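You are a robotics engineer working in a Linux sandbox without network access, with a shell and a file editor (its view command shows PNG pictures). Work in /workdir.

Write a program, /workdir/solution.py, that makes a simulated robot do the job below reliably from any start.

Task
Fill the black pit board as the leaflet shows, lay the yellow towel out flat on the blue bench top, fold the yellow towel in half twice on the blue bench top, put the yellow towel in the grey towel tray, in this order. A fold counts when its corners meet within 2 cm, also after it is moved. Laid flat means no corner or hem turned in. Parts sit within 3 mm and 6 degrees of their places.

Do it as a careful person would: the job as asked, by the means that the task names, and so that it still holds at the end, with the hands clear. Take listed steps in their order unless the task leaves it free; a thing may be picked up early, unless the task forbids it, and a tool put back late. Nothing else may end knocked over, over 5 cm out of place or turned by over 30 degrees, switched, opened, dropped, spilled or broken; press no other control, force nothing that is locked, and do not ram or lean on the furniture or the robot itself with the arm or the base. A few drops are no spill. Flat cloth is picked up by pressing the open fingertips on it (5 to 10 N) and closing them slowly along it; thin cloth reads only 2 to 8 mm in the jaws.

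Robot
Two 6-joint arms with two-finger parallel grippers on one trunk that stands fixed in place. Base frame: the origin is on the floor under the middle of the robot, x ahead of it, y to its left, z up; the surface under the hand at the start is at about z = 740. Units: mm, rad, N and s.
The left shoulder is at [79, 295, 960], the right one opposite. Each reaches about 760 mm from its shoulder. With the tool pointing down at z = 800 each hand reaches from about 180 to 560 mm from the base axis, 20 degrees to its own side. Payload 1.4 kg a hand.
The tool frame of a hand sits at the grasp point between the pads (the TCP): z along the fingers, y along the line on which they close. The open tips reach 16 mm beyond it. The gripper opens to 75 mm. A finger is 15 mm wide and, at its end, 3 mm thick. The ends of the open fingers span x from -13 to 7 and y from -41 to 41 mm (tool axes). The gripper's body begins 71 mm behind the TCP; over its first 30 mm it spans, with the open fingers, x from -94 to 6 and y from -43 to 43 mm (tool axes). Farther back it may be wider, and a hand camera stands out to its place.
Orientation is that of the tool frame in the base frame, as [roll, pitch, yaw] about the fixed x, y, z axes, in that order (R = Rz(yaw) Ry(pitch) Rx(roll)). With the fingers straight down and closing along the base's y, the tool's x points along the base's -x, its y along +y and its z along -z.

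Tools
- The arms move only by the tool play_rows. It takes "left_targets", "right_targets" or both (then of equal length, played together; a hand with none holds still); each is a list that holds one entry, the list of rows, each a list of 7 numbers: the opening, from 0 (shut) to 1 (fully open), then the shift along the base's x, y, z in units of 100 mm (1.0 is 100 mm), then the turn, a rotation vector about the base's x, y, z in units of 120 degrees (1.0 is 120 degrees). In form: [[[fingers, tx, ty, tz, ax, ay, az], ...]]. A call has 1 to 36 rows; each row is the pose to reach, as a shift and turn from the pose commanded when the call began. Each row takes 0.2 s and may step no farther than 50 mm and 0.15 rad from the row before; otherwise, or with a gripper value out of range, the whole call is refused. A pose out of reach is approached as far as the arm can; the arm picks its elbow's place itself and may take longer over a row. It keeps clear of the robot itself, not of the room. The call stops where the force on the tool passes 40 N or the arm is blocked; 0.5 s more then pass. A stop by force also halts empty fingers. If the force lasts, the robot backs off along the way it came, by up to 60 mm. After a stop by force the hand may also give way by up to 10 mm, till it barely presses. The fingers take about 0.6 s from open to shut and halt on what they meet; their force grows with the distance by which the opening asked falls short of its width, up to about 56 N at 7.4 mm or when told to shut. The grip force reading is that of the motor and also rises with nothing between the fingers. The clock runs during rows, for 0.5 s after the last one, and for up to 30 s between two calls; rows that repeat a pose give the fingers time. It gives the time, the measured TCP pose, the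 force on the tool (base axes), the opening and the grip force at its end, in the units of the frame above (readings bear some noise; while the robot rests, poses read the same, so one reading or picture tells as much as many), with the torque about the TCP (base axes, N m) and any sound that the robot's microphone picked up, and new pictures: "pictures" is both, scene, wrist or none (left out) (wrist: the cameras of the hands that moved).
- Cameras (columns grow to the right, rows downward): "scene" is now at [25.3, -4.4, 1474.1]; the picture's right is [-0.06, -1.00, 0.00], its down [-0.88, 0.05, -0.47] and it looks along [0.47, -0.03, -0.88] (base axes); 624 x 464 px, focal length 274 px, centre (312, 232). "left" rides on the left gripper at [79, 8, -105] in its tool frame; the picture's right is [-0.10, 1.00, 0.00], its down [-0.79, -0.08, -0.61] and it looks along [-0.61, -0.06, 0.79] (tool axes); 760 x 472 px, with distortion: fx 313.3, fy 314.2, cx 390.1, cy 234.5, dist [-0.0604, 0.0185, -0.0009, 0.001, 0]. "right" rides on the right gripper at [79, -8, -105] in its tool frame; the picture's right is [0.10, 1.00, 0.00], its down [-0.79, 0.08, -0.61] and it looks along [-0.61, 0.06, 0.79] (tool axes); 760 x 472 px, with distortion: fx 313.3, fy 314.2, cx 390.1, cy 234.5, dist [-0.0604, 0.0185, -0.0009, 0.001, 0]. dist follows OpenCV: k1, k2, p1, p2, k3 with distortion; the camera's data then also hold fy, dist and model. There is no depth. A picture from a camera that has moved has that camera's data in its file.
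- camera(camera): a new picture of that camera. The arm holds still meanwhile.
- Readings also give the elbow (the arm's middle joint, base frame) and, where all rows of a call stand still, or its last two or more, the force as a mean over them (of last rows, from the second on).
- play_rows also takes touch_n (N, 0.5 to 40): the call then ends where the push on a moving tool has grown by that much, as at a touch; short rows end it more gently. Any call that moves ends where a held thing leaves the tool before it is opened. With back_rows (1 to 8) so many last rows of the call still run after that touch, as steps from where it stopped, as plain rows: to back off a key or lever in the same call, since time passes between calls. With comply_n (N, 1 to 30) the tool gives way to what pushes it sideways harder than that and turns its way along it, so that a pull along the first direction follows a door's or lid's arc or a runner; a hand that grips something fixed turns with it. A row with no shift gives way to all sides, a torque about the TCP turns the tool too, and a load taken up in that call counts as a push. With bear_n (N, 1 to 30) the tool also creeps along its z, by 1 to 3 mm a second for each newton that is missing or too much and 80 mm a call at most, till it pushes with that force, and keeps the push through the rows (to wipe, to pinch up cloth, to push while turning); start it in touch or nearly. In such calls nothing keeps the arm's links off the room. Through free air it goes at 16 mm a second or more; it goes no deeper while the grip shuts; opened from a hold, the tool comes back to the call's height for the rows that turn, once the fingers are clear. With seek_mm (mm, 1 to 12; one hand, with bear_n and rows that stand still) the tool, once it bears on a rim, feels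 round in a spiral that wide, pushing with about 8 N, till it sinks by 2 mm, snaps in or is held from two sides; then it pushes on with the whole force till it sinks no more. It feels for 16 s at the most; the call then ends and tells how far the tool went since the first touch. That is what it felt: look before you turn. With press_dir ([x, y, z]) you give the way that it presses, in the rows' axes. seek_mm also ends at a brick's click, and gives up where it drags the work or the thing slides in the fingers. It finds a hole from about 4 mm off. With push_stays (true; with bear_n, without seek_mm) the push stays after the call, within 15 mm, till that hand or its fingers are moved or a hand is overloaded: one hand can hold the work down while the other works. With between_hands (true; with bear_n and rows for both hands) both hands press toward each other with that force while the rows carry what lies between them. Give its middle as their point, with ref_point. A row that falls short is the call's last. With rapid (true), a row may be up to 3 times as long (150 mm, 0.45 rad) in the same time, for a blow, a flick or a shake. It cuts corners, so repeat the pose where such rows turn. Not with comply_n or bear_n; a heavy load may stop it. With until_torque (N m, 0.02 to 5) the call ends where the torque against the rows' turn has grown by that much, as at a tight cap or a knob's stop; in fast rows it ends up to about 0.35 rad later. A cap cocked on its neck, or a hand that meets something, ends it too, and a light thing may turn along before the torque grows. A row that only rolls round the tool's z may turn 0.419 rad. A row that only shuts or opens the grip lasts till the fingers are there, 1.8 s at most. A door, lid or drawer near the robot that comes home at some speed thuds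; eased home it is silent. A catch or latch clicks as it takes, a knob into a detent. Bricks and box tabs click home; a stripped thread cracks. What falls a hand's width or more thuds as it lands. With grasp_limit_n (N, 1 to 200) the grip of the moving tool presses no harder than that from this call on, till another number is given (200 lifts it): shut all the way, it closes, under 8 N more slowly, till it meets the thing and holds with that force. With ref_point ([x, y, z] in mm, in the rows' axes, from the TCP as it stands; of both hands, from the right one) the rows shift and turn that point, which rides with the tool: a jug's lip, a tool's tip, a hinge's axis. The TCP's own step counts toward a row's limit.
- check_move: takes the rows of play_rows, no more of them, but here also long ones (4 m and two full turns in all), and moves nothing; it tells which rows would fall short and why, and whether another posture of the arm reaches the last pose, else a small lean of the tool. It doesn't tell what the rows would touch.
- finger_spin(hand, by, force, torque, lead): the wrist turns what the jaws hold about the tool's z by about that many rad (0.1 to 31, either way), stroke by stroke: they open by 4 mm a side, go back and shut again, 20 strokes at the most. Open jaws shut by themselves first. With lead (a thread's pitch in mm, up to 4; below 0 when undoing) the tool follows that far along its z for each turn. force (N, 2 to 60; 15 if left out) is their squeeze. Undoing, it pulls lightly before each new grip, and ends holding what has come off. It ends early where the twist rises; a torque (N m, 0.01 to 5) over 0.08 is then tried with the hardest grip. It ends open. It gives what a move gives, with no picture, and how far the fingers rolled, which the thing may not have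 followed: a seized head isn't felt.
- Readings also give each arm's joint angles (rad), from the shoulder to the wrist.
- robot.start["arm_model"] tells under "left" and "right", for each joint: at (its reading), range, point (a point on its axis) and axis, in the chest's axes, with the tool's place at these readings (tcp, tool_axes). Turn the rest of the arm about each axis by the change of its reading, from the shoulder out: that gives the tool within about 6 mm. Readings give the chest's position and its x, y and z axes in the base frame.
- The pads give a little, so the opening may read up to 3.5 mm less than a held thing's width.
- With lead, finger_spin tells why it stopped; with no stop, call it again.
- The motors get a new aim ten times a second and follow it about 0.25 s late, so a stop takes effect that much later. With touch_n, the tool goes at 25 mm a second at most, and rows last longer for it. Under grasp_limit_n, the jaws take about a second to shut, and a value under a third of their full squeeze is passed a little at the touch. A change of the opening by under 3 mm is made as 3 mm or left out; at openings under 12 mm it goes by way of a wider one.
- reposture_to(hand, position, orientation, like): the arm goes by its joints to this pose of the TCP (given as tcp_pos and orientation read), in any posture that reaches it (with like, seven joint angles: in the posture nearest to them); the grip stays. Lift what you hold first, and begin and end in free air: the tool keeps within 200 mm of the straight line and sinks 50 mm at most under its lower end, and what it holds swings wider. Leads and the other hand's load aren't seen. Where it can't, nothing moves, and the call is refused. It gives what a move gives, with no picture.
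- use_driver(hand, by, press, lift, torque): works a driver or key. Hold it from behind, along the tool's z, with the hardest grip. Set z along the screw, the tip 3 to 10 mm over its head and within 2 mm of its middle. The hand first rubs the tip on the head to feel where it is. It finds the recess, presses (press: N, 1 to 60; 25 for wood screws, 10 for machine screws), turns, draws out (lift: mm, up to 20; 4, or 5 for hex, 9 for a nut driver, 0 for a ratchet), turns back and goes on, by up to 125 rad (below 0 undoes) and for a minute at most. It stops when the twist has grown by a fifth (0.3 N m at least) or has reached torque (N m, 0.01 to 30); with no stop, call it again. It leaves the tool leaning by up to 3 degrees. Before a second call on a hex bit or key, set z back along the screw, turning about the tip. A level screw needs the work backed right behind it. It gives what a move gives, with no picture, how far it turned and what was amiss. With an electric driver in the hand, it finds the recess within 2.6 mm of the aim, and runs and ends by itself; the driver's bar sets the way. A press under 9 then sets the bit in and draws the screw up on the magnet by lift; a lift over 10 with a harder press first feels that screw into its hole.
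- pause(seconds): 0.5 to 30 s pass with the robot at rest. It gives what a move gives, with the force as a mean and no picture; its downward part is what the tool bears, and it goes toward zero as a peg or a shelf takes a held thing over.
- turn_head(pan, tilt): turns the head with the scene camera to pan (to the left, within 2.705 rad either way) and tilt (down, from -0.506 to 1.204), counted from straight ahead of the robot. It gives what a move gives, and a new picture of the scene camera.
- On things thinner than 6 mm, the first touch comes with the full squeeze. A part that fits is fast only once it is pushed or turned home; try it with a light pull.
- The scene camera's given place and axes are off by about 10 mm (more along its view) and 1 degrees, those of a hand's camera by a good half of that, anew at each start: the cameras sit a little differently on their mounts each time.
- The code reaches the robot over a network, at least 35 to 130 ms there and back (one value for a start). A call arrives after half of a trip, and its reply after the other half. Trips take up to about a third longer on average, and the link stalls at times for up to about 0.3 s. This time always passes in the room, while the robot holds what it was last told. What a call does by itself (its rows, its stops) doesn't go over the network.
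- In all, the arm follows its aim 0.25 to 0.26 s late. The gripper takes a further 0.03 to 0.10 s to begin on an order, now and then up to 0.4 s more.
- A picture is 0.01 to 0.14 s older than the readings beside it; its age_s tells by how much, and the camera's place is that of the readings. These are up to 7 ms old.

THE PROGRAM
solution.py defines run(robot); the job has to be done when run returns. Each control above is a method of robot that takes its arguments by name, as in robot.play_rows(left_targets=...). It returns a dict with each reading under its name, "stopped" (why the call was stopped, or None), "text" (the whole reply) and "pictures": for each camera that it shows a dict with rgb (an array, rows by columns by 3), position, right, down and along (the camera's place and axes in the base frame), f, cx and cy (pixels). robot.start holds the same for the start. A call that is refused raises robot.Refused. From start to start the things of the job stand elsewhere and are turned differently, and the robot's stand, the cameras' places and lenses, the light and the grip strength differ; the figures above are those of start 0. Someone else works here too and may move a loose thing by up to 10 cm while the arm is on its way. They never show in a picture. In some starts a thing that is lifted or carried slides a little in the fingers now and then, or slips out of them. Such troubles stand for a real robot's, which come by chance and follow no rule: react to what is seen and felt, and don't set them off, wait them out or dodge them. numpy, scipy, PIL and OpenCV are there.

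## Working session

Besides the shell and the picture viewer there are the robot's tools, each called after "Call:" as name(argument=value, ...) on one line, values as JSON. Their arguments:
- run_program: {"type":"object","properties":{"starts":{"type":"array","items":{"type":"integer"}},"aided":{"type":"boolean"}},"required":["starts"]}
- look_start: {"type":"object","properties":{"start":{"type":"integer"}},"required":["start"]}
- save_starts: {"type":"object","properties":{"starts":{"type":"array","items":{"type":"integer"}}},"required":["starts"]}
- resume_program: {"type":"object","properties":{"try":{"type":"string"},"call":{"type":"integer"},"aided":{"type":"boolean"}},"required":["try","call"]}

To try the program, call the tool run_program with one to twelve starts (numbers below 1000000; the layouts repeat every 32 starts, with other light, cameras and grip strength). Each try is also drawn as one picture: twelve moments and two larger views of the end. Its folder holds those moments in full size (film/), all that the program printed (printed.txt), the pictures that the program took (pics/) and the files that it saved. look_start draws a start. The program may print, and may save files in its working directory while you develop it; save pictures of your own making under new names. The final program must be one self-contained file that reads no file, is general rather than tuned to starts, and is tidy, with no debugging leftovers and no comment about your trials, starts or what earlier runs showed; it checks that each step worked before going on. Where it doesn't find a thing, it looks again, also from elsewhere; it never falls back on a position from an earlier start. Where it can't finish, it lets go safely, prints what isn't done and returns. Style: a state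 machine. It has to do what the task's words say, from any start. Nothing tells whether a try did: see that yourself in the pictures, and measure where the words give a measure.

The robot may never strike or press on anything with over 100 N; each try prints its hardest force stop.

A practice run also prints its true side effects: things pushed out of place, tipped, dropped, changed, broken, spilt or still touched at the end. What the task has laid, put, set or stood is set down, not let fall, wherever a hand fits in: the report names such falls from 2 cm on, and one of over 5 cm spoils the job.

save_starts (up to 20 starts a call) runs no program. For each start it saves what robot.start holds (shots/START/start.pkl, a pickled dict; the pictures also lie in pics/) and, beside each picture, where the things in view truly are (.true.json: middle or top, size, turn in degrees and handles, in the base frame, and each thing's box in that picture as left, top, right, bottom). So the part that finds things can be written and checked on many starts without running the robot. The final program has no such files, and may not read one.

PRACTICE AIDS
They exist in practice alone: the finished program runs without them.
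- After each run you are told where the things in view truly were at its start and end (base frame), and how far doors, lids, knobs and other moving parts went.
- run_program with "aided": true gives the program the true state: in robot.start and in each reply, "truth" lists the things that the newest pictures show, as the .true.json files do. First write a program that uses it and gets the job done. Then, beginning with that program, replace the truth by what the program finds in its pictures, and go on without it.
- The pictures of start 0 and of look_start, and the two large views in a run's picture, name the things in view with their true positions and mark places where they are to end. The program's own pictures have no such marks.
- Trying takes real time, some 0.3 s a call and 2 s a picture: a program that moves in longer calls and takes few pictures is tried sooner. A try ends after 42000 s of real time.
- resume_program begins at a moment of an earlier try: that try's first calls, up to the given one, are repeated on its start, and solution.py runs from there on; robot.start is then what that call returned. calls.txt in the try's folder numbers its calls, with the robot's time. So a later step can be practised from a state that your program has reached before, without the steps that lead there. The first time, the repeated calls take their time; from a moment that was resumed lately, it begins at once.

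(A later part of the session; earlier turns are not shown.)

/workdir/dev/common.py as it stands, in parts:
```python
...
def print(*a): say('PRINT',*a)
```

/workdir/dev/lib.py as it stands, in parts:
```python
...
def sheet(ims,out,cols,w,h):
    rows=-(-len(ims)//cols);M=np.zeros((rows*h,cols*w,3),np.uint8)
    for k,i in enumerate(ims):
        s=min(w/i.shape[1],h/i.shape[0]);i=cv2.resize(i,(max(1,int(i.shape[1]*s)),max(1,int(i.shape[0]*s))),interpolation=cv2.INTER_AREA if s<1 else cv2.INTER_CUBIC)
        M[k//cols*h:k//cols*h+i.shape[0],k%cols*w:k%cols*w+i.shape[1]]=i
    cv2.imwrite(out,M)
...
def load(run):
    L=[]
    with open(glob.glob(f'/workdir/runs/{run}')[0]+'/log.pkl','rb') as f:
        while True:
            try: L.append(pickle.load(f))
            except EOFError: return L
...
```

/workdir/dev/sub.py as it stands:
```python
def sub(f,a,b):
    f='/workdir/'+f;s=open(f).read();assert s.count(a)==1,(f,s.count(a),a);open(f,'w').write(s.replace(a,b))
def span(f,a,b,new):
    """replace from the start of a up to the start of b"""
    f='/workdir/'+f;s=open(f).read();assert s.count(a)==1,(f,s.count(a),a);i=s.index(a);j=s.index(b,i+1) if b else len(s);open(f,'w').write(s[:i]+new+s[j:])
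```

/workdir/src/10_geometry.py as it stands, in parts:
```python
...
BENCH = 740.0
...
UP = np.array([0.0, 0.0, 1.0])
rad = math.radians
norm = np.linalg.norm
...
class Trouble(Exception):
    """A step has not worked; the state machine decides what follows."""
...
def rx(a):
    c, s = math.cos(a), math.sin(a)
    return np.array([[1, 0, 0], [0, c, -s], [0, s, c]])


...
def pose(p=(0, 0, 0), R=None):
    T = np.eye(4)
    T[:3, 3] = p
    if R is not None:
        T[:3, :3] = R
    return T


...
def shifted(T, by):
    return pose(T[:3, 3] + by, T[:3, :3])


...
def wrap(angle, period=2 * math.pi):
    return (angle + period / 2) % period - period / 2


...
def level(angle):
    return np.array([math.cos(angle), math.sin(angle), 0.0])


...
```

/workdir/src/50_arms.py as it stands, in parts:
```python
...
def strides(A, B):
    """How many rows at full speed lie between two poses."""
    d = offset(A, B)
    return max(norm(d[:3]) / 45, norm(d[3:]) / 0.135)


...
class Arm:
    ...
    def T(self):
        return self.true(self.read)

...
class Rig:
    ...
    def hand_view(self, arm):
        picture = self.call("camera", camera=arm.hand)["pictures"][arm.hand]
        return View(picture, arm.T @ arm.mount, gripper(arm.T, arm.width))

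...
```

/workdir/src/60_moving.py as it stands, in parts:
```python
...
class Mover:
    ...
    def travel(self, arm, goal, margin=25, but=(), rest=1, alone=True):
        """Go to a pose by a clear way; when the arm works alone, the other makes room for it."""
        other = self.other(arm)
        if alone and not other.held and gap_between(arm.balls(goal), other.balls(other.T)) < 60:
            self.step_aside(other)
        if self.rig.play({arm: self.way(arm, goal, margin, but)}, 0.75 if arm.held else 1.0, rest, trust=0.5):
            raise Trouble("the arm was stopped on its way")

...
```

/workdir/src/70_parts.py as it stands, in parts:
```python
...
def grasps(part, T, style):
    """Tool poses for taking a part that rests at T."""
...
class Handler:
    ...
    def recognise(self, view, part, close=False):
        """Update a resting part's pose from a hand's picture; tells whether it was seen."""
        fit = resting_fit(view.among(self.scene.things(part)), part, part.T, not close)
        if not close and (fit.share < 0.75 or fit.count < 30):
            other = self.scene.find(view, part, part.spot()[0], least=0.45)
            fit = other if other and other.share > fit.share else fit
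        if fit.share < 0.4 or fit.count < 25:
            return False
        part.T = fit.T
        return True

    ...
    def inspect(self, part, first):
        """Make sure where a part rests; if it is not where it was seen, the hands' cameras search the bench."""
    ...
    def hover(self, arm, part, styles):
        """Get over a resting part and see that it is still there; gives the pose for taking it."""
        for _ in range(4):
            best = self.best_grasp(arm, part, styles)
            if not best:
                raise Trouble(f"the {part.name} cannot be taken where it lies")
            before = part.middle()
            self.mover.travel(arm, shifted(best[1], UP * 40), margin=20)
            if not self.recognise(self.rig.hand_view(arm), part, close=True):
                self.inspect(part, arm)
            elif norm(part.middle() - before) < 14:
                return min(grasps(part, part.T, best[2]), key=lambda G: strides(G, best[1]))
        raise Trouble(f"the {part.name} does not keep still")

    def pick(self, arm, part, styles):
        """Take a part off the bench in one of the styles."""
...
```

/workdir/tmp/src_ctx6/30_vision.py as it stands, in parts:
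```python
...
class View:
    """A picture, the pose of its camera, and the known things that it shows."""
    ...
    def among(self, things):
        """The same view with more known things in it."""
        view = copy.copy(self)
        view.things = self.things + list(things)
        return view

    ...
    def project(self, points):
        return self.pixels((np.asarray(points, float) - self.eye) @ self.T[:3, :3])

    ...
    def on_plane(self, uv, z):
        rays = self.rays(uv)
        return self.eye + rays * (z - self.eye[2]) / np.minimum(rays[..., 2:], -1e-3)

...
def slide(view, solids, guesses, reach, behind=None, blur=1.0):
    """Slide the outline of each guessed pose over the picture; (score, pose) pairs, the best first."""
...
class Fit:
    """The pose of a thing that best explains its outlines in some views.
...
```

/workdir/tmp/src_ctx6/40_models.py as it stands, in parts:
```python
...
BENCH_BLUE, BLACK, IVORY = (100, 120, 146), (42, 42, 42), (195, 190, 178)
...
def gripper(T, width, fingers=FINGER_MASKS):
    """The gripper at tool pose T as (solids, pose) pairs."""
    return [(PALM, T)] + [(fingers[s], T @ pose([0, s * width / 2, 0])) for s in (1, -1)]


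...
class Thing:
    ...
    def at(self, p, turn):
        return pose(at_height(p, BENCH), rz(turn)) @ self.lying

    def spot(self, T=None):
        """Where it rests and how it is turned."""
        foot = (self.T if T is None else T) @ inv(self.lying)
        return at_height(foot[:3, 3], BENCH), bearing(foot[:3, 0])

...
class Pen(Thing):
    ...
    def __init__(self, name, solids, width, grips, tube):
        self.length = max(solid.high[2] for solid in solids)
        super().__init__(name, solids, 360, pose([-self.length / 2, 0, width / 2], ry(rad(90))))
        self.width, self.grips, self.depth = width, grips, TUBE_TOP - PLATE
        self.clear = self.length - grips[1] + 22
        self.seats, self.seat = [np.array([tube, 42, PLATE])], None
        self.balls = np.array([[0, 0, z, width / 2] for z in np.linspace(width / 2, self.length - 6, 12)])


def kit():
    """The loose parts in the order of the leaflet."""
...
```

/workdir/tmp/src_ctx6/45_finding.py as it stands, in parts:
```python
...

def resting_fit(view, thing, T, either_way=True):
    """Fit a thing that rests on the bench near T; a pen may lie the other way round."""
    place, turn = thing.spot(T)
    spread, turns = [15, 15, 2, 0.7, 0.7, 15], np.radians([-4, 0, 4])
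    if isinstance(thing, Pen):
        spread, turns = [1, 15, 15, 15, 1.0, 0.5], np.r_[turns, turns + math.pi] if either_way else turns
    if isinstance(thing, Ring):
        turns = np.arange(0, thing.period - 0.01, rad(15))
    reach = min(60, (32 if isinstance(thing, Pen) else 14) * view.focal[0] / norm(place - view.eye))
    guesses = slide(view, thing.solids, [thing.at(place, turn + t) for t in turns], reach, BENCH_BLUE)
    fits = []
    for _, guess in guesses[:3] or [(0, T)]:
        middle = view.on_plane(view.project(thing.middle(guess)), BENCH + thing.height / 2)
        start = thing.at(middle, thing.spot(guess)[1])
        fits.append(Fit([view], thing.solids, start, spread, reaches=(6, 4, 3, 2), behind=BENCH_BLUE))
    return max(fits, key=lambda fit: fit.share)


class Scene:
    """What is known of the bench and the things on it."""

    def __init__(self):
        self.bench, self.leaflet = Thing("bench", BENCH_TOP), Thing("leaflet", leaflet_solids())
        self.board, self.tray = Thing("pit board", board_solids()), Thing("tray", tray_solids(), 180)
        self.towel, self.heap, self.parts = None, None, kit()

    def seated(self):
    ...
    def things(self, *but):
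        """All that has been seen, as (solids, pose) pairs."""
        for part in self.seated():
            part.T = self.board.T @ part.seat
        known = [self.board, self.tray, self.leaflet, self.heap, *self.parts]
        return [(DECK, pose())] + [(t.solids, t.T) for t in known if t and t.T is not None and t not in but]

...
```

```bash
cd /workdir; cat dev/sub.py; python - <<'E'
exec(open('dev/sub.py').read())
s=open('src/45_finding.py').read()
a=s.index('def resting_fit');b=s.index('class Scene')
s=s[:a]+'''def resting_fit(view, thing, T):
    """Fit a thing that rests on the bench near T; a pen may lie the other way round."""
    place, turn = thing.spot(T)
    spread, turns, ways = [15, 15, 2, 0.7, 0.7, 15], np.radians([-4, 0, 4]), [turn]
    if isinstance(thing, Pen):
        spread, ways = [1, 15, 15, 15, 1.0, 0.5], [turn, turn + math.pi]
    if isinstance(thing, Ring):
        turns = np.arange(0, thing.period - 0.01, rad(15))
    reach, fits = min(60, (32 if isinstance(thing, Pen) else 14) * view.focal[0] / norm(place - view.eye)), []
    for way in ways:
        guesses = slide(view, thing.solids, [thing.at(place, way + t) for t in turns], reach, BENCH_BLUE)
        for _, guess in guesses[: 4 - len(ways)] or [(0, T)]:
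            middle = view.on_plane(view.project(thing.middle(guess)), BENCH + thing.height / 2)
            start = thing.at(middle, thing.spot(guess)[1])
            fits.append(Fit([view], thing.solids, start, spread, reaches=(6, 4, 3, 2), behind=BENCH_BLUE))
    return max(fits, key=lambda fit: fit.share * math.sqrt(fit.count))


'''+s[b:]
open('src/45_finding.py','w').write(s)
E
cat > tmp/pendir2.py <<'E'
exec(open('dev/lib.py').read())
parts={p.name:p for p in kit()};out=collections.defaultdict(list);rng=np.random.default_rng(0);t0=time.time();N=0
for run,n,name,pic,a,t,d in pickle.load(open('tmp/pencases.pkl','rb')):
    if d>345 or (run=='015_start219' and name=='valve tool'): continue
    part=parts[name];v=View(pic,a['T']@a['mount'],gripper(a['T'],a['width']));y=rad(t['yaw']+90)
    for w in (0,math.pi):
        p=np.array(t['centre'])+rng.normal(0,3,3)-(28*level(y) if w and name=='valve tool' else 0)
        e=resting_fit(v,part,part.at(p,y+w+rng.normal(0,.04)));N+=1
        ok=abs(wrap(part.spot(e.T)[1]-y))<.5
        out[name,d<200].append(ok)
        if not ok and e.share>.4 and e.count>=25: print(run,n,name,int(d),w>0,'%.2f %d'%(e.share,e.count))
print({k:(int(sum(v)),len(v)) for k,v in out.items()},(time.time()-t0)/N)
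E
python tmp/pendir2.py
```

```text
def sub(f,a,b):
    f='/workdir/'+f;s=open(f).read();assert s.count(a)==1,(f,s.count(a),a);open(f,'w').write(s.replace(a,b))
def span(f,a,b,new):
    """replace from the start of a up to the start of b"""
    f='/workdir/'+f;s=open(f).read();assert s.count(a)==1,(f,s.count(a),a);i=s.index(a);j=s.index(b,i+1) if b else len(s);open(f,'w').write(s[:i]+new+s[j:])
014_start100 161 valve tool 225 True 0.53 44
014_start100 161 pressure tester 289 False 0.67 98
014_start100 161 pressure tester 289 True 0.66 97
014_start100 214 paint marker 229 False 0.91 115
014_start100 214 paint marker 229 True 0.91 115
014_start100 214 pressure tester 266 False 0.78 105
014_start100 214 pressure tester 266 True 0.80 107
014_start100 216 paint marker 192 False 0.94 103
014_start100 216 paint marker 192 True 0.94 103
014_start101 238 paint marker 234 False 0.89 106
014_start101 238 paint marker 234 True 0.89 106
014_start101 238 pressure tester 279 False 0.63 69
014_start101 238 pressure tester 279 True 0.63 69
014_start101 240 paint marker 193 False 0.93 106
014_start101 240 paint marker 193 True 0.93 106
014_start101 281 pressure tester 231 False 0.55 71
014_start101 281 pressure tester 231 True 0.55 70
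014_start101 283 pressure tester 151 False 1.00 131
014_start101 283 pressure tester 151 True 1.00 131
014_start101 285 pressure tester 230 False 0.66 86
014_start101 285 pressure tester 230 True 0.65 85
014_start101 287 pressure tester 151 False 0.99 131
014_start101 287 pressure tester 151 True 0.99 132
014_start101 289 pressure tester 227 False 0.70 93
014_start101 289 pressure tester 227 True 0.70 93
014_start101 291 pressure tester 151 False 0.99 131
014_start101 291 pressure tester 151 True 0.99 131
014_start101 293 pressure tester 198 False 0.84 112
014_start101 293 pressure tester 198 True 0.86 114
014_start101 298 pressure tester 228 False 0.54 70
014_start101 298 pressure tester 228 True 0.55 71
014_start101 300 pressure tester 158 False 0.99 137
014_start101 300 pressure tester 158 True 0.99 136
014_start101 302 pressure tester 193 False 0.86 116
014_start101 302 pressure tester 193 True 0.85 115
014_start101 304 pressure tester 148 False 0.98 131
014_start101 304 pressure tester 148 True 0.98 131
014_start101 306 pressure tester 228 False 0.71 94
014_start101 306 pressure tester 228 True 0.70 92
014_start101 308 pressure tester 152 False 1.00 130
014_start101 308 pressure tester 152 True 1.00 131
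014_start101 310 pressure tester 226 False 0.66 88
014_start101 310 pressure tester 226 True 0.66 89
014_start101 315 pressure tester 230 False 0.56 72
014_start101 317 pressure tester 157 False 1.00 140
014_start101 317 pressure tester 157 True 1.00 140
014_start101 319 pressure tester 192 False 0.85 115
014_start101 319 pressure tester 192 True 0.85 116
014_start101 323 pressure tester 268 False 0.69 115
014_start101 323 pressure tester 268 True 0.69 115
014_start101 325 pressure tester 190 False 0.85 105
014_start101 325 pressure tester 190 True 0.85 105
014_start101 327 pressure tester 232 True 0.51 63
014_start101 332 pressure tester 231 False 0.55 69
014_start101 332 pressure tester 231 True 0.56 70
014_start101 334 pressure tester 156 False 1.00 139
014_start101 336 pressure tester 198 False 0.86 112
014_start101 336 pressure tester 198 True 0.86 112
014_start101 342 pressure tester 194 False 0.88 103
014_start101 342 pressure tester 194 True 0.88 103
014_start101 344 pressure tester 229 False 0.56 72
014_start101 344 pressure tester 229 True 0.55 71
014_start112 179 valve tool 154 True 0.77 78
014_start112 221 paint marker 228 False 0.90 118
014_start112 221 paint marker 228 True 0.90 118
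014_start112 221 pressure tester 258 False 0.62 74
014_start112 221 pressure tester 258 True 0.62 74
014_start112 223 paint marker 178 False 0.94 119
014_start112 223 paint marker 178 True 0.94 119
014_start112 223 pressure tester 177 False 0.74 113
014_start112 223 pressure tester 177 True 0.75 114
014_start112 229 pressure tester 166 False 0.66 112
014_start112 229 pressure tester 166 True 0.75 123
014_start112 259 pressure tester 230 False 0.59 79
014_start112 259 pressure tester 230 True 0.56 74
014_start112 261 pressure tester 181 False 0.71 87
014_start112 261 pressure tester 181 True 0.48 58
014_start112 263 pressure tester 236 False 0.58 73
014_start112 263 pressure tester 236 True 0.52 64
014_start112 265 pressure tester 179 False 0.82 102
014_start112 265 pressure tester 179 True 0.71 92
014_start112 267 pressure tester 232 False 0.62 77
014_start112 267 pressure tester 232 True 0.56 71
014_start112 271 pressure tester 181 False 0.82 102
014_start112 271 pressure tester 181 True 0.85 109
014_start112 273 pressure tester 235 False 0.62 77
014_start112 273 pressure tester 235 True 0.58 72
014_start112 280 pressure tester 224 False 0.66 91
014_start112 280 pressure tester 224 True 0.62 86
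014_start112 284 pressure tester 180 False 0.80 99
014_start112 284 pressure tester 180 True 0.87 109
014_start112 286 pressure tester 237 False 0.56 70
014_start112 286 pressure tester 237 True 0.53 66
014_start112 288 pressure tester 181 False 0.80 103
014_start112 288 pressure tester 181 True 0.47 59
014_start112 290 pressure tester 235 False 0.59 74
014_start112 290 pressure tester 235 True 0.57 71
014_start112 292 pressure tester 178 False 0.51 64
014_start112 294 pressure tester 231 False 0.57 71
014_start112 294 pressure tester 231 True 0.59 75
014_start112 299 pressure tester 225 False 0.60 84
014_start112 299 pressure tester 225 True 0.62 86
014_start112 303 pressure tester 181 False 0.43 53
014_start112 303 pressure tester 181 True 0.76 93
014_start112 305 pressure tester 233 False 0.58 72
014_start112 305 pressure tester 233 True 0.57 72
014_start112 309 pressure tester 177 False 0.67 85
014_start112 309 pressure tester 177 True 0.86 103
014_start112 311 pressure tester 231 False 0.59 76
014_start112 311 pressure tester 231 True 0.53 69
014_start112 313 pressure tester 180 False 0.85 110
014_start112 313 pressure tester 180 True 0.84 109
014_start112 315 pressure tester 233 False 0.56 71
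014_start112 315 pressure tester 233 True 0.59 74
014_start112 317 pressure tester 183 False 0.81 104
014_start112 317 pressure tester 183 True 0.81 103
014_start112 319 pressure tester 235 True 0.58 73
015_start132 38 pressure tester 289 False 0.52 78
015_start132 40 valve tool 151 True 0.74 81
015_start132 83 paint marker 227 False 0.91 115
015_start132 83 paint marker 227 True 0.91 116
015_start132 83 pressure tester 265 False 0.81 110
015_start132 83 pressure tester 265 True 0.81 110
015_start132 85 paint marker 178 False 0.95 111
015_start132 85 paint marker 178 True 0.95 111
015_start132 127 pressure tester 291 False 0.66 63
015_start132 127 pressure tester 291 True 0.66 63
015_start132 129 pressure tester 180 False 0.89 109
015_start132 129 pressure tester 180 True 0.89 110
015_start139 38 pressure tester 290 False 0.86 118
015_start139 38 pressure tester 290 True 0.86 118
015_start139 42 pressure tester 281 False 0.83 118
015_start139 42 pressure tester 281 True 0.85 121
015_start139 83 paint marker 340 False 0.73 60
015_start139 83 paint marker 340 True 0.73 60
015_start139 85 paint marker 188 False 0.96 109
015_start139 85 paint marker 188 True 0.96 108
015_start139 85 pressure tester 192 False 0.72 101
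015_start139 85 pressure tester 192 True 0.87 104
015_start139 98 paint marker 230 False 0.97 98
015_start139 98 paint marker 230 True 0.97 98
015_start139 100 paint marker 187 False 0.94 114
015_start139 100 paint marker 187 True 0.94 114
015_start139 137 pressure tester 240 False 0.81 83
015_start139 137 pressure tester 240 True 0.82 85
015_start139 139 pressure tester 189 False 0.86 101
015_start139 139 pressure tester 189 True 0.87 102
015_start153 40 valve tool 231 True 0.68 57
015_start153 80 paint marker 234 False 0.90 113
015_start153 80 paint marker 234 True 0.90 113
015_start153 80 pressure tester 245 False 0.74 69
015_start153 80 pressure tester 245 True 0.75 69
015_start153 82 paint marker 184 False 0.99 111
015_start153 82 paint marker 184 True 0.99 111
015_start153 82 pressure tester 169 False 0.88 169
015_start153 82 pressure tester 169 True 0.89 170
015_start153 95 paint marker 231 False 0.88 105
015_start153 95 paint marker 231 True 0.88 105
015_start153 97 paint marker 161 False 0.96 126
015_start153 97 paint marker 161 True 0.96 126
015_start153 131 pressure tester 231 False 0.75 104
015_start153 131 pressure tester 231 True 0.78 107
015_start153 133 pressure tester 163 False 1.00 129
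015_start153 133 pressure tester 163 True 1.00 129
015_start186 137 valve tool 307 True 0.56 40
016_start1 35 valve tool 221 True 0.65 53
016_start1 49 pressure tester 306 False 0.63 62
016_start1 153 pressure tester 220 False 0.70 101
016_start1 153 pressure tester 220 True 0.70 100
016_start33 35 valve tool 222 True 0.64 50
016_start65 35 valve tool 221 True 0.69 56
016_start65 41 valve tool 148 True 0.76 81
016_start65 53 pressure tester 316 False 0.57 53
016_start65 53 pressure tester 316 True 0.58 54
016_start65 55 pressure tester 301 False 0.63 62
016_start65 125 paint marker 289 False 0.77 51
016_start65 125 paint marker 289 True 0.77 51
016_start65 125 pressure tester 303 False 1.00 27
016_start65 125 pressure tester 303 True 1.00 26
016_start65 140 paint marker 287 False 0.90 60
016_start65 140 paint marker 287 True 0.90 60
{('valve tool', np.False_): (36, 46), ('pressure tester', np.False_): (11, 96), ('valve tool', np.True_): (19, 22), ('paint marker', np.False_): (3, 26), ('paint marker', np.True_): (0, 16), ('pressure tester', np.True_): (0, 62)} 0.07239722582831312
```

```bash
cd /workdir; python - <<'E'
exec(open('dev/sub.py').read())
span('src/45_finding.py','def resting_fit','class Scene','''def resting_fit(view, thing, T):
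    """Fit a thing that rests on the bench near T; a pen may lie the other way round."""
    spread, turns, ways = [15, 15, 2, 0.7, 0.7, 15], np.radians([-4, 0, 4]), [T]
    if isinstance(thing, Pen):
        spread, ways = [1, 15, 15, 15, 1.0, 0.5], [T, T @ pose([0, 0, 2 * thing.bulk], rx(math.pi))]
    if isinstance(thing, Ring):
        turns = np.arange(0, thing.period - 0.01, rad(15))
    reach, fits = min(60, (32 if isinstance(thing, Pen) else 14) * view.focal[0] / norm(T[:3, 3] - view.eye)), []
    for place, turn in map(thing.spot, ways):
        guesses = slide(view, thing.solids, [thing.at(place, turn + t) for t in turns], reach, BENCH_BLUE)
        for _, guess in guesses[: 4 - len(ways)] or [(0, T)]:
            middle = view.on_plane(view.project(thing.middle(guess)), BENCH + thing.height / 2)
            start = thing.at(middle, thing.spot(guess)[1])
            fits.append(Fit([view], thing.solids, start, spread, reaches=(6, 4, 3, 2), behind=BENCH_BLUE))
    return max(fits, key=lambda fit: fit.share * math.sqrt(fit.count))


''')
sub('src/40_models.py','''        self.clear = self.length - grips[1] + 22
''','''        self.clear = self.length - grips[1] + 22
        self.bulk = np.average([s.centre[2] for s in solids], weights=[np.prod(s.high - s.low) for s in solids])
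''')
sub('src/70_parts.py','resting_fit(view.among(self.scene.things(part)), part, part.T, not close)','resting_fit(view.among(self.scene.things(part)), part, part.T)')
span('src/70_parts.py','            before = part.middle()\n','        raise Trouble(f"the {part.name} does not keep still")','''            self.mover.travel(arm, shifted(best[1], UP * 40), margin=20)
            if self.recognise(self.rig.hand_view(arm), part, close=True):
                grasp = min(grasps(part, part.T, best[2]), key=lambda G: strides(G, best[1]))
                if norm(grasp[:3, 3] - best[1][:3, 3]) < 16 and strides(grasp, best[1]) < 4.5:
                    return grasp
            else:
                self.inspect(part, arm)
''')
sub('tmp/pendir2.py',"y=rad(t['yaw']+90)","y=rad(t['yaw']+(90 if name=='valve tool' else -90))")
sub('tmp/pendir2.py',"e.count>=25: print","e.count>=25 and (d<240): print")
E
python tmp/pendir2.py | tail -12
```

```text
014_start101 332 pressure tester 231 True 0.50 65
014_start101 344 pressure tester 229 True 0.49 61
014_start112 223 pressure tester 177 True 0.55 89
014_start112 259 pressure tester 230 True 0.48 68
014_start112 280 pressure tester 224 True 0.44 65
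014_start112 290 pressure tester 235 True 0.49 66
014_start112 294 pressure tester 231 True 0.51 70
014_start112 311 pressure tester 231 True 0.49 67
014_start112 315 pressure tester 233 True 0.48 65
014_start112 319 pressure tester 235 True 0.56 75
016_start1 35 valve tool 221 True 0.65 53
{('valve tool', np.False_): (44, 46), ('pressure tester', np.False_): (64, 96), ('valve tool', np.True_): (22, 22), ('paint marker', np.False_): (23, 26), ('paint marker', np.True_): (16, 16), ('pressure tester', np.True_): (59, 62)} 0.06937136756840037
```

```bash
cd /workdir; python - <<'E'
exec(open('dev/sub.py').read())
sub('src/45_finding.py','''        spread, ways = [1, 15, 15, 15, 1.0, 0.5], [T, T @ pose([0, 0, 2 * thing.bulk], rx(math.pi))]
''','''        spread = [1, 15, 15, 15, 1.0, 0.5]
        ways += [T @ pose([0, 0, thing.length - shift], rx(math.pi)) for shift in (0, 28)]
''')
sub('src/45_finding.py','guesses[: 4 - len(ways)]','guesses[: 3 if len(ways) == 1 else 2]')
sub('src/40_models.py','''        self.bulk = np.average([s.centre[2] for s in solids], weights=[np.prod(s.high - s.low) for s in solids])
''','')
E
python tmp/pendir2.py | tail -8
```

```text
014_start100 161 valve tool 225 True 0.53 44
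014_start101 327 pressure tester 232 False 0.53 65
014_start112 229 pressure tester 166 False 0.68 118
014_start112 319 pressure tester 235 False 0.56 75
016_start1 35 valve tool 221 True 0.65 53
{('valve tool', np.False_): (43, 46), ('pressure tester', np.False_): (84, 96), ('valve tool', np.True_): (22, 22), ('paint marker', np.False_): (23, 26), ('paint marker', np.True_): (16, 16), ('pressure tester', np.True_): (61, 62)} 0.10343822792394837
```

```bash
cd /workdir; cat tmp/plan.py; cat dev/mock.py | head -70; python - <<'E'
exec(open('dev/lib.py').read())
ims=[]
for s in (17,27):
    im=cv2.imread(glob.glob(f'shots/{s}/pics/*scene.png')[0]);ims.append(im[60:330,90:540])
sheet(ims,'tmp/a.png',2,800,480)
E
```

```text
exec(open('/workdir/dev/fake.py').read())
H=pickle.load(open('/workdir/tmp/heaps.pkl','rb'))
def full(n):
    M=world(n);S=M.scene;used=[]
    for p in S.parts:
        s=[q for q in p.seats if not any(norm(q-u)<1 for u in used)][0];used.append(s);p.seat=pose(s)
    if S.tray.T is None: S.tray.T=S.tray.at({13:[600,-480],29:[560,-480],9:[640,-280],20:[705,-289]}[n],0)
    p,t,pk,T=max([h for k,h in H.items() if k%32==n],key=lambda h:h[2]);S.find_towel(View(p,T))
    S.towel.rim+= [*(np.array(t['own_corners'][1][:2])-S.towel.rim[cdist(S.towel.rim[:,:2],[t['own_corners'][1][:2]]).argmin(),:2]),0]
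    return M
def style(T):
    h=bearing(np.cross(T[:3,1],UP));return round(math.degrees(h)),round(math.degrees(math.asin(T[:3,2]@level(h)))),round(math.degrees(math.asin(T[2,1])))
def brief(r): return r and '%.1f '%r.cost+' '.join(a.hand[0]+str(style(P[0]))+str(style(P[-1])) for a,P in r.paths.items()).replace(', ',',')
if __name__=='__main__':
  for n in map(int,sys.argv[1:] or range(32)):
    M=full(n);F=Folder(Stroker(M));P=Spreader(F);t0=time.time()
    try: place,shift=P.make_room()
    except Trouble as e: print(n,e,'%.0fs'%(time.time()-t0));continue
    M.scene.tray.T=shifted(M.scene.tray.T,shift);t1=time.time()-t0
    q=square(place.middle,place.turn);c,sb,way=F.scheme(q);ahead=level(place.turn);strip=q[[0,1,1,0]]+np.outer([0,0,150,150],ahead)+sb*ahead
    stack=np.where(np.array([1,0,0,1])[:,None]==(way>0),strip,(strip+strip[[1,0,3,2]])/2)
    _,a,b=M.scene.towel.hems()[0];s=P.spreading(a,b,place)
    print(n,'%.0fs'%t1,place.middle[:2].astype(int),round(math.degrees(place.turn)),shift[:2].astype(int) if shift.any() else '',sb,way,'|1: %.1f'%F.first_fold(q,sb,way).cost,'|2:',brief(F.second_fold(strip,way)),'|3:',brief(F.stowing(stack,way)),'|s',s and '%.1f'%s.cost,flush=True)
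"""mock.py START [events]: runs solution.py on a kinematic stand-in (no cloth, no physics) in tmp/mock_startN"""
import sys,os,runpy,types
START_=int(sys.argv[1]);EV=sys.argv[2:]
exec(open('/workdir/dev/fake.py').read())
class Refused(Exception): pass
class Mock:
    Refused=Refused
    def __init__(s,n):
        s.M=world(n%32);s.S=s.M.scene;s.start=s.M.rig.robot.start;s.t=0;s.arms={h:Arm(h,s.start) for h in SIDE};s.hold={};s.n=0
        s.S.heap.solids[0].tone=tone(YELLOW);s.head=s.start['pictures']['scene'];s.picks=0
        s.S.tray.solids=[block((-113,113),(-108,108),(0,25),TRAY_GREY)]
    def reply(s,stopped=None,pictures={}):
        r=dict(stopped=stopped,text='',time=s.t,pictures=pictures)
        for h,a in s.arms.items():
            r.update({h+'_tcp_pos':a.read[:3,3].tolist(),h+'_orientation':Rotation.from_matrix(a.read[:3,:3]).as_euler('xyz').tolist(),h+'_gripper_width':a.width,h+'_ft_force':[0,0,0]})
        return r
    def turn_head(s,pan,tilt):
        R=rz(pan)@ry(tilt);s.head=dict(s.head,position=[25,0,1474],right=-R[:,1],down=-R[:,2],along=R[:,0]);return s.camera('scene')
    def camera(s,camera):
        pic=dict(s.head if camera=='scene' else s.start['pictures'][camera]);T=given(pic) if camera=='scene' else s.arms[camera].T@CAMERA_MOUNT[camera]
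        v=View(pic,T);y,x=np.mgrid[0:v.size[1],0:v.size[0]];th=s.S.things()[1:]+[(BENCH_TOP,s.S.bench.T),([block((-70,160),(-430,430),(800,870),BLACK)],pose())]
        for a in s.arms.values(): th+=gripper(a.T,a.width,FINGERS)
        d,w,t=first_hit(th,v.eye,v.rays(np.dstack([x,y])).reshape(-1,3));t[np.isnan(t[:,0])]=tone(BLACK);t[np.isinf(d)]=tone((170,165,160))
        g=t[:,0]/.6-(t[:,1]+t[:,2])/3;rgb=(np.exp(np.c_[g+t[:,1],g,g+t[:,2]])-10).reshape(x.shape+(3,))
        pic['rgb']=cv2.GaussianBlur(rgb,(0,0),.7).clip(0,255).astype(np.uint8);s.n+=1;cv2.imwrite('%03d_%s.png'%(s.n,camera),pic['rgb'][...,::-1]);return s.reply(pictures={camera:pic})
    def play_rows(s,pictures='none',**k):
        stopped=None
        for h,a in s.arms.items():
            rows=np.array(k.get(h+'_targets',[[]])[0])
            if not len(rows): continue
            st=np.diff(np.vstack([np.r_[rows[0,0],np.zeros(6)],rows]),axis=0)
            if len(rows)>36 or norm(st[:,1:4],axis=1).max()>.5 or max(norm(rotvec(rotm(q[4:]*rad(120))@rotm(p[4:]*rad(120)).T)) for p,q in zip(np.vstack([np.zeros(7),rows]),rows))>.15: raise Refused('step too long')
            w=rows[-1];a.read=pose(a.read[:3,3]+100*w[1:4],rotm(w[4:]*rad(120))@a.read[:3,:3]);s.t+=.2*len(rows)/len([q for q in k if 'targets' in q])
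            if 'bear_n' in k: a.read=a.reading_at(shifted(a.T,UP*max(-40,BENCH+3-apply(a.T,[0,0,16])[2])))
            want=w[0]*75
            if h in s.hold:
                p,H=s.hold[h];p.T=a.T@H
                drop='drop%d'%s.picks in EV and norm(w[1:4])>.6
                if drop: EV.remove('drop%d'%s.picks);stopped='the held thing left the tool';a.width=0
                if want>p.width or drop:
                    del s.hold[h]
                    if not any(q is p for q,_ in s.hold.values()) and (drop or min(norm(apply(s.S.board.T,q)-p.T[:3,3]) for q in p.seats)>4): p.T=p.at(p.middle(),p.spot()[1])
                else: continue
            elif want<10:
                for p in s.S.parts:
                    l=apply(inv(p.T)@a.T,PAD)
                    if norm(l[:2])<12 and 0<l[2]<max(q.high[2] for q in p.solids) and a.width>p.width: s.hold[h]=p,inv(a.T)@p.T;want=p.width-1;s.picks+=1
            a.width=want
            for e in list(EV):
                if e.startswith('move'):
                    p=(s.S.parts+[s.S.board])[int(e[4:])]
                    if norm(a.T[:3,3]-p.middle())<130: p.T=shifted(p.T,[-50,70,0]);EV.remove(e)
        s.t+=.7;return s.reply(stopped)
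d=f'/workdir/tmp/mock_start{START_}';os.system(f'rm -rf {d};mkdir -p {d}');m=Mock(START_);os.chdir(d)
runpy.run_path('/workdir/solution.py')['run'](m)
print('sim time',round(m.t),'pictures',m.n,[round(min(norm(apply(m.S.board.T,q)-p.T[:3,3]) for q in p.seats),1) for p in m.S.parts])
```

View /workdir/tmp/a.png

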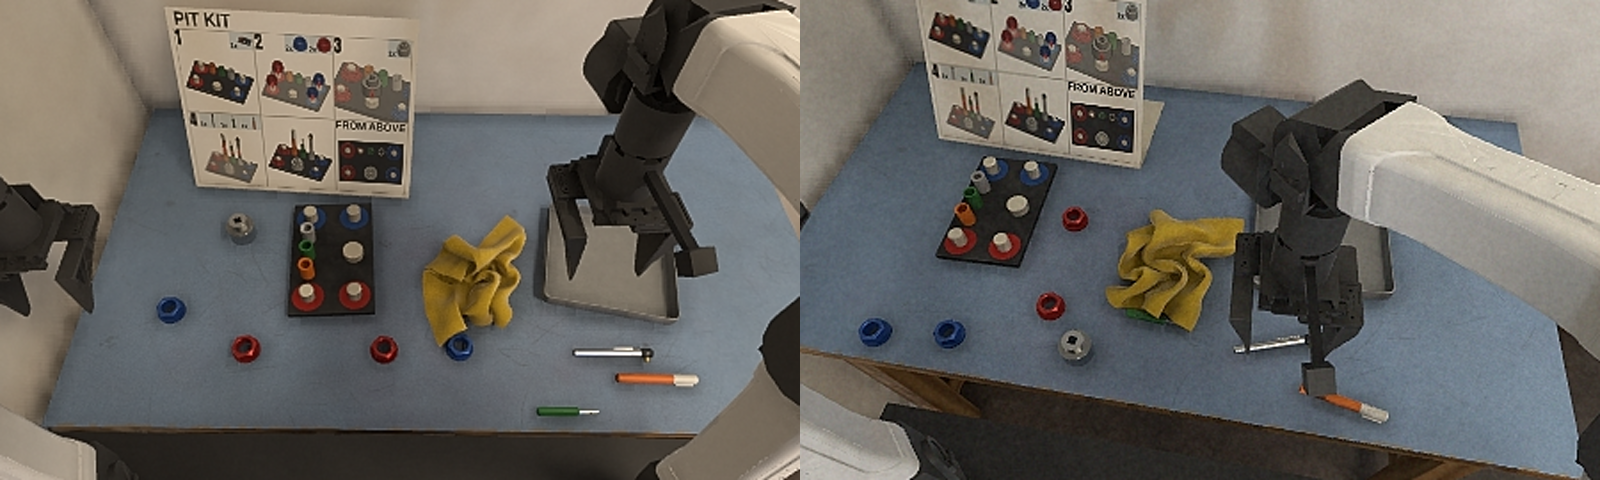

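```bash
cd /workdir; grep -n -i 'pinch\|force\|bear' dev/ex7.py | cut -c1-220 | head -24; for r in runs/011*; do grep -i -A3 'carry\|stack\|tray' $r/log.txt | cut -c1-150 | head -4; done | head -30
```

```text
10:def state(arms): return [(a.hand[0],round(float(apply(a.T,[6.5,0,16.2])[2]-BENCH),1),a.width,a.force.tolist()) for a in arms]
12:def pinch(mover,goals,opening,force=5,rows=2):
20:    rig.send({a:[a.aim]*5 for a in goals},bear_n=force,press_dir=[0,0,-1])
21:    rig.grip({a:0 for a in goals},rows,bear_n=force,press_dir=[0,0,-1]);say('  shut',state(goals),[(apply(inv(T)@a.T,[0,0,16])-[0,0,16]).round(1) for a,T in goals.items()])
44:    u=unit((c[2]-c[1])*[1,1,0]);pinch(mover,{L:tip(c[1]+u*14,bearing(u),30)},40)
47:    w=inward(2);pinch(mover,{R:tip(c[2]+w*22,rad(45),25)},40)
56:        pinch(mover,{L:tip(c[1]+inward(1)*22,rad(-10),28),R:tip(c[2]+inward(2)*22,rad(10),28)},40);half=norm(c[1]-c[2])/2-15;c=lay()
57:    a,b=(c[1]+c[0])/2,(c[2]+c[3])/2;u=unit((b-a)*[1,1,0]);hd=bearing(u);inset=[25,25,45,45,25,25,25,25][V];op=[40,40,40,40,28,28,55,55][V];roll=35*(V%2)
59:    pinch(mover,G,op);n=np.cross(u,UP)
64:    m=c.mean(0)+n*[70,70,70,70,70,70,55,85][V];u=unit((c[2]+c[3]-c[0]-c[1])*[1,1,0]);hd=bearing(np.cross(UP,u));n1=n
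65:    G={R:tip(m,hd,[15,15,0,0,15,15,15,15][V])};pinch(mover,G,[50,50,50,50,70,70,50,50][V],6);n=u
71:    spot,hd,back=[(o+n*112+n1*70,hd,n),(o+d*32,bearing(-d),-d),(o+n*70+n1*70,hd,n),(o+n*112+n1*70,hd,n)][V%4]
72:    T=tip(spot,hd,15);pinch(mover,{R:T},[60,60,70,75][V%4],8)
1583 239.4 #117 tray open 0.27 top 776.0 [[653, -169, 747], [667, -179, 755], [650, -243, 747], [667, -202, 753]] sides [36. 19. 67. 45.]
1583 239.4 #117 MISS3 74.06078584514209 [[-28.0, 9.0], [-20.0, -6.0], [46.0, 4.0], [3.0, -8.0]]
1304 191.0 #103 tray open 0.37 top 796.0 [[640, -155, 747], [663, -169, 748], [451, -250, 771], [428, -253, 773]] sides [235.  27. 228.  23.]
1304 191.0 #103 MISS3 249.56161563830284 [[-61.0, -90.0], [-50.0, -114.0], [53.0, 91.0], [58.0, 114.0]]
1400 218.8 #115 tray open 0.26 top 795.0 [[611, -167, 747], [635, -133, 747], [648, -180, 748], [593, -182, 747]] sides [23. 42. 49. 55.]
1400 218.8 #115 MISS3 64.53681120105021 [[1.0, 11.0], [-31.0, -13.0], [17.0, -26.0], [14.0, 29.0]]
1286 190.4 #103 tray open 0.25 top 806.0 [[587, -148, 747], [644, -155, 758], [666, -223, 747], [582, -169, 749]] sides [ 22.  58.  72. 100.]
1286 190.4 #103 MISS3 108.93117092916977 [[-18.0, 36.0], [-23.0, -22.0], [39.0, -52.0], [3.0, 38.0]]
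1344 199.8 #105 tray open 0.24 top 799.0 [[637, -168, 754], [648, -163, 769], [614, -322, 747], [635, -179, 751]] sides [ 12.  19. 164. 145.]
1344 199.8 #105 MISS3 162.5945878558078 [[-40.0, -1.0], [-46.0, -11.0], [115.0, 12.0], [-29.0, 0.0]]
1295 194.1 #101 tray open 0.28 top 777.0 [[626, -175, 751], [630, -171, 764], [662, -220, 747], [629, -179, 747]] sides [ 6. 14. 61. 53.]
1295 194.1 #101 MISS3 58.52349955359813 [[-11.0, 10.0], [-15.0, 6.0], [33.0, -24.0], [-7.0, 7.0]]
```

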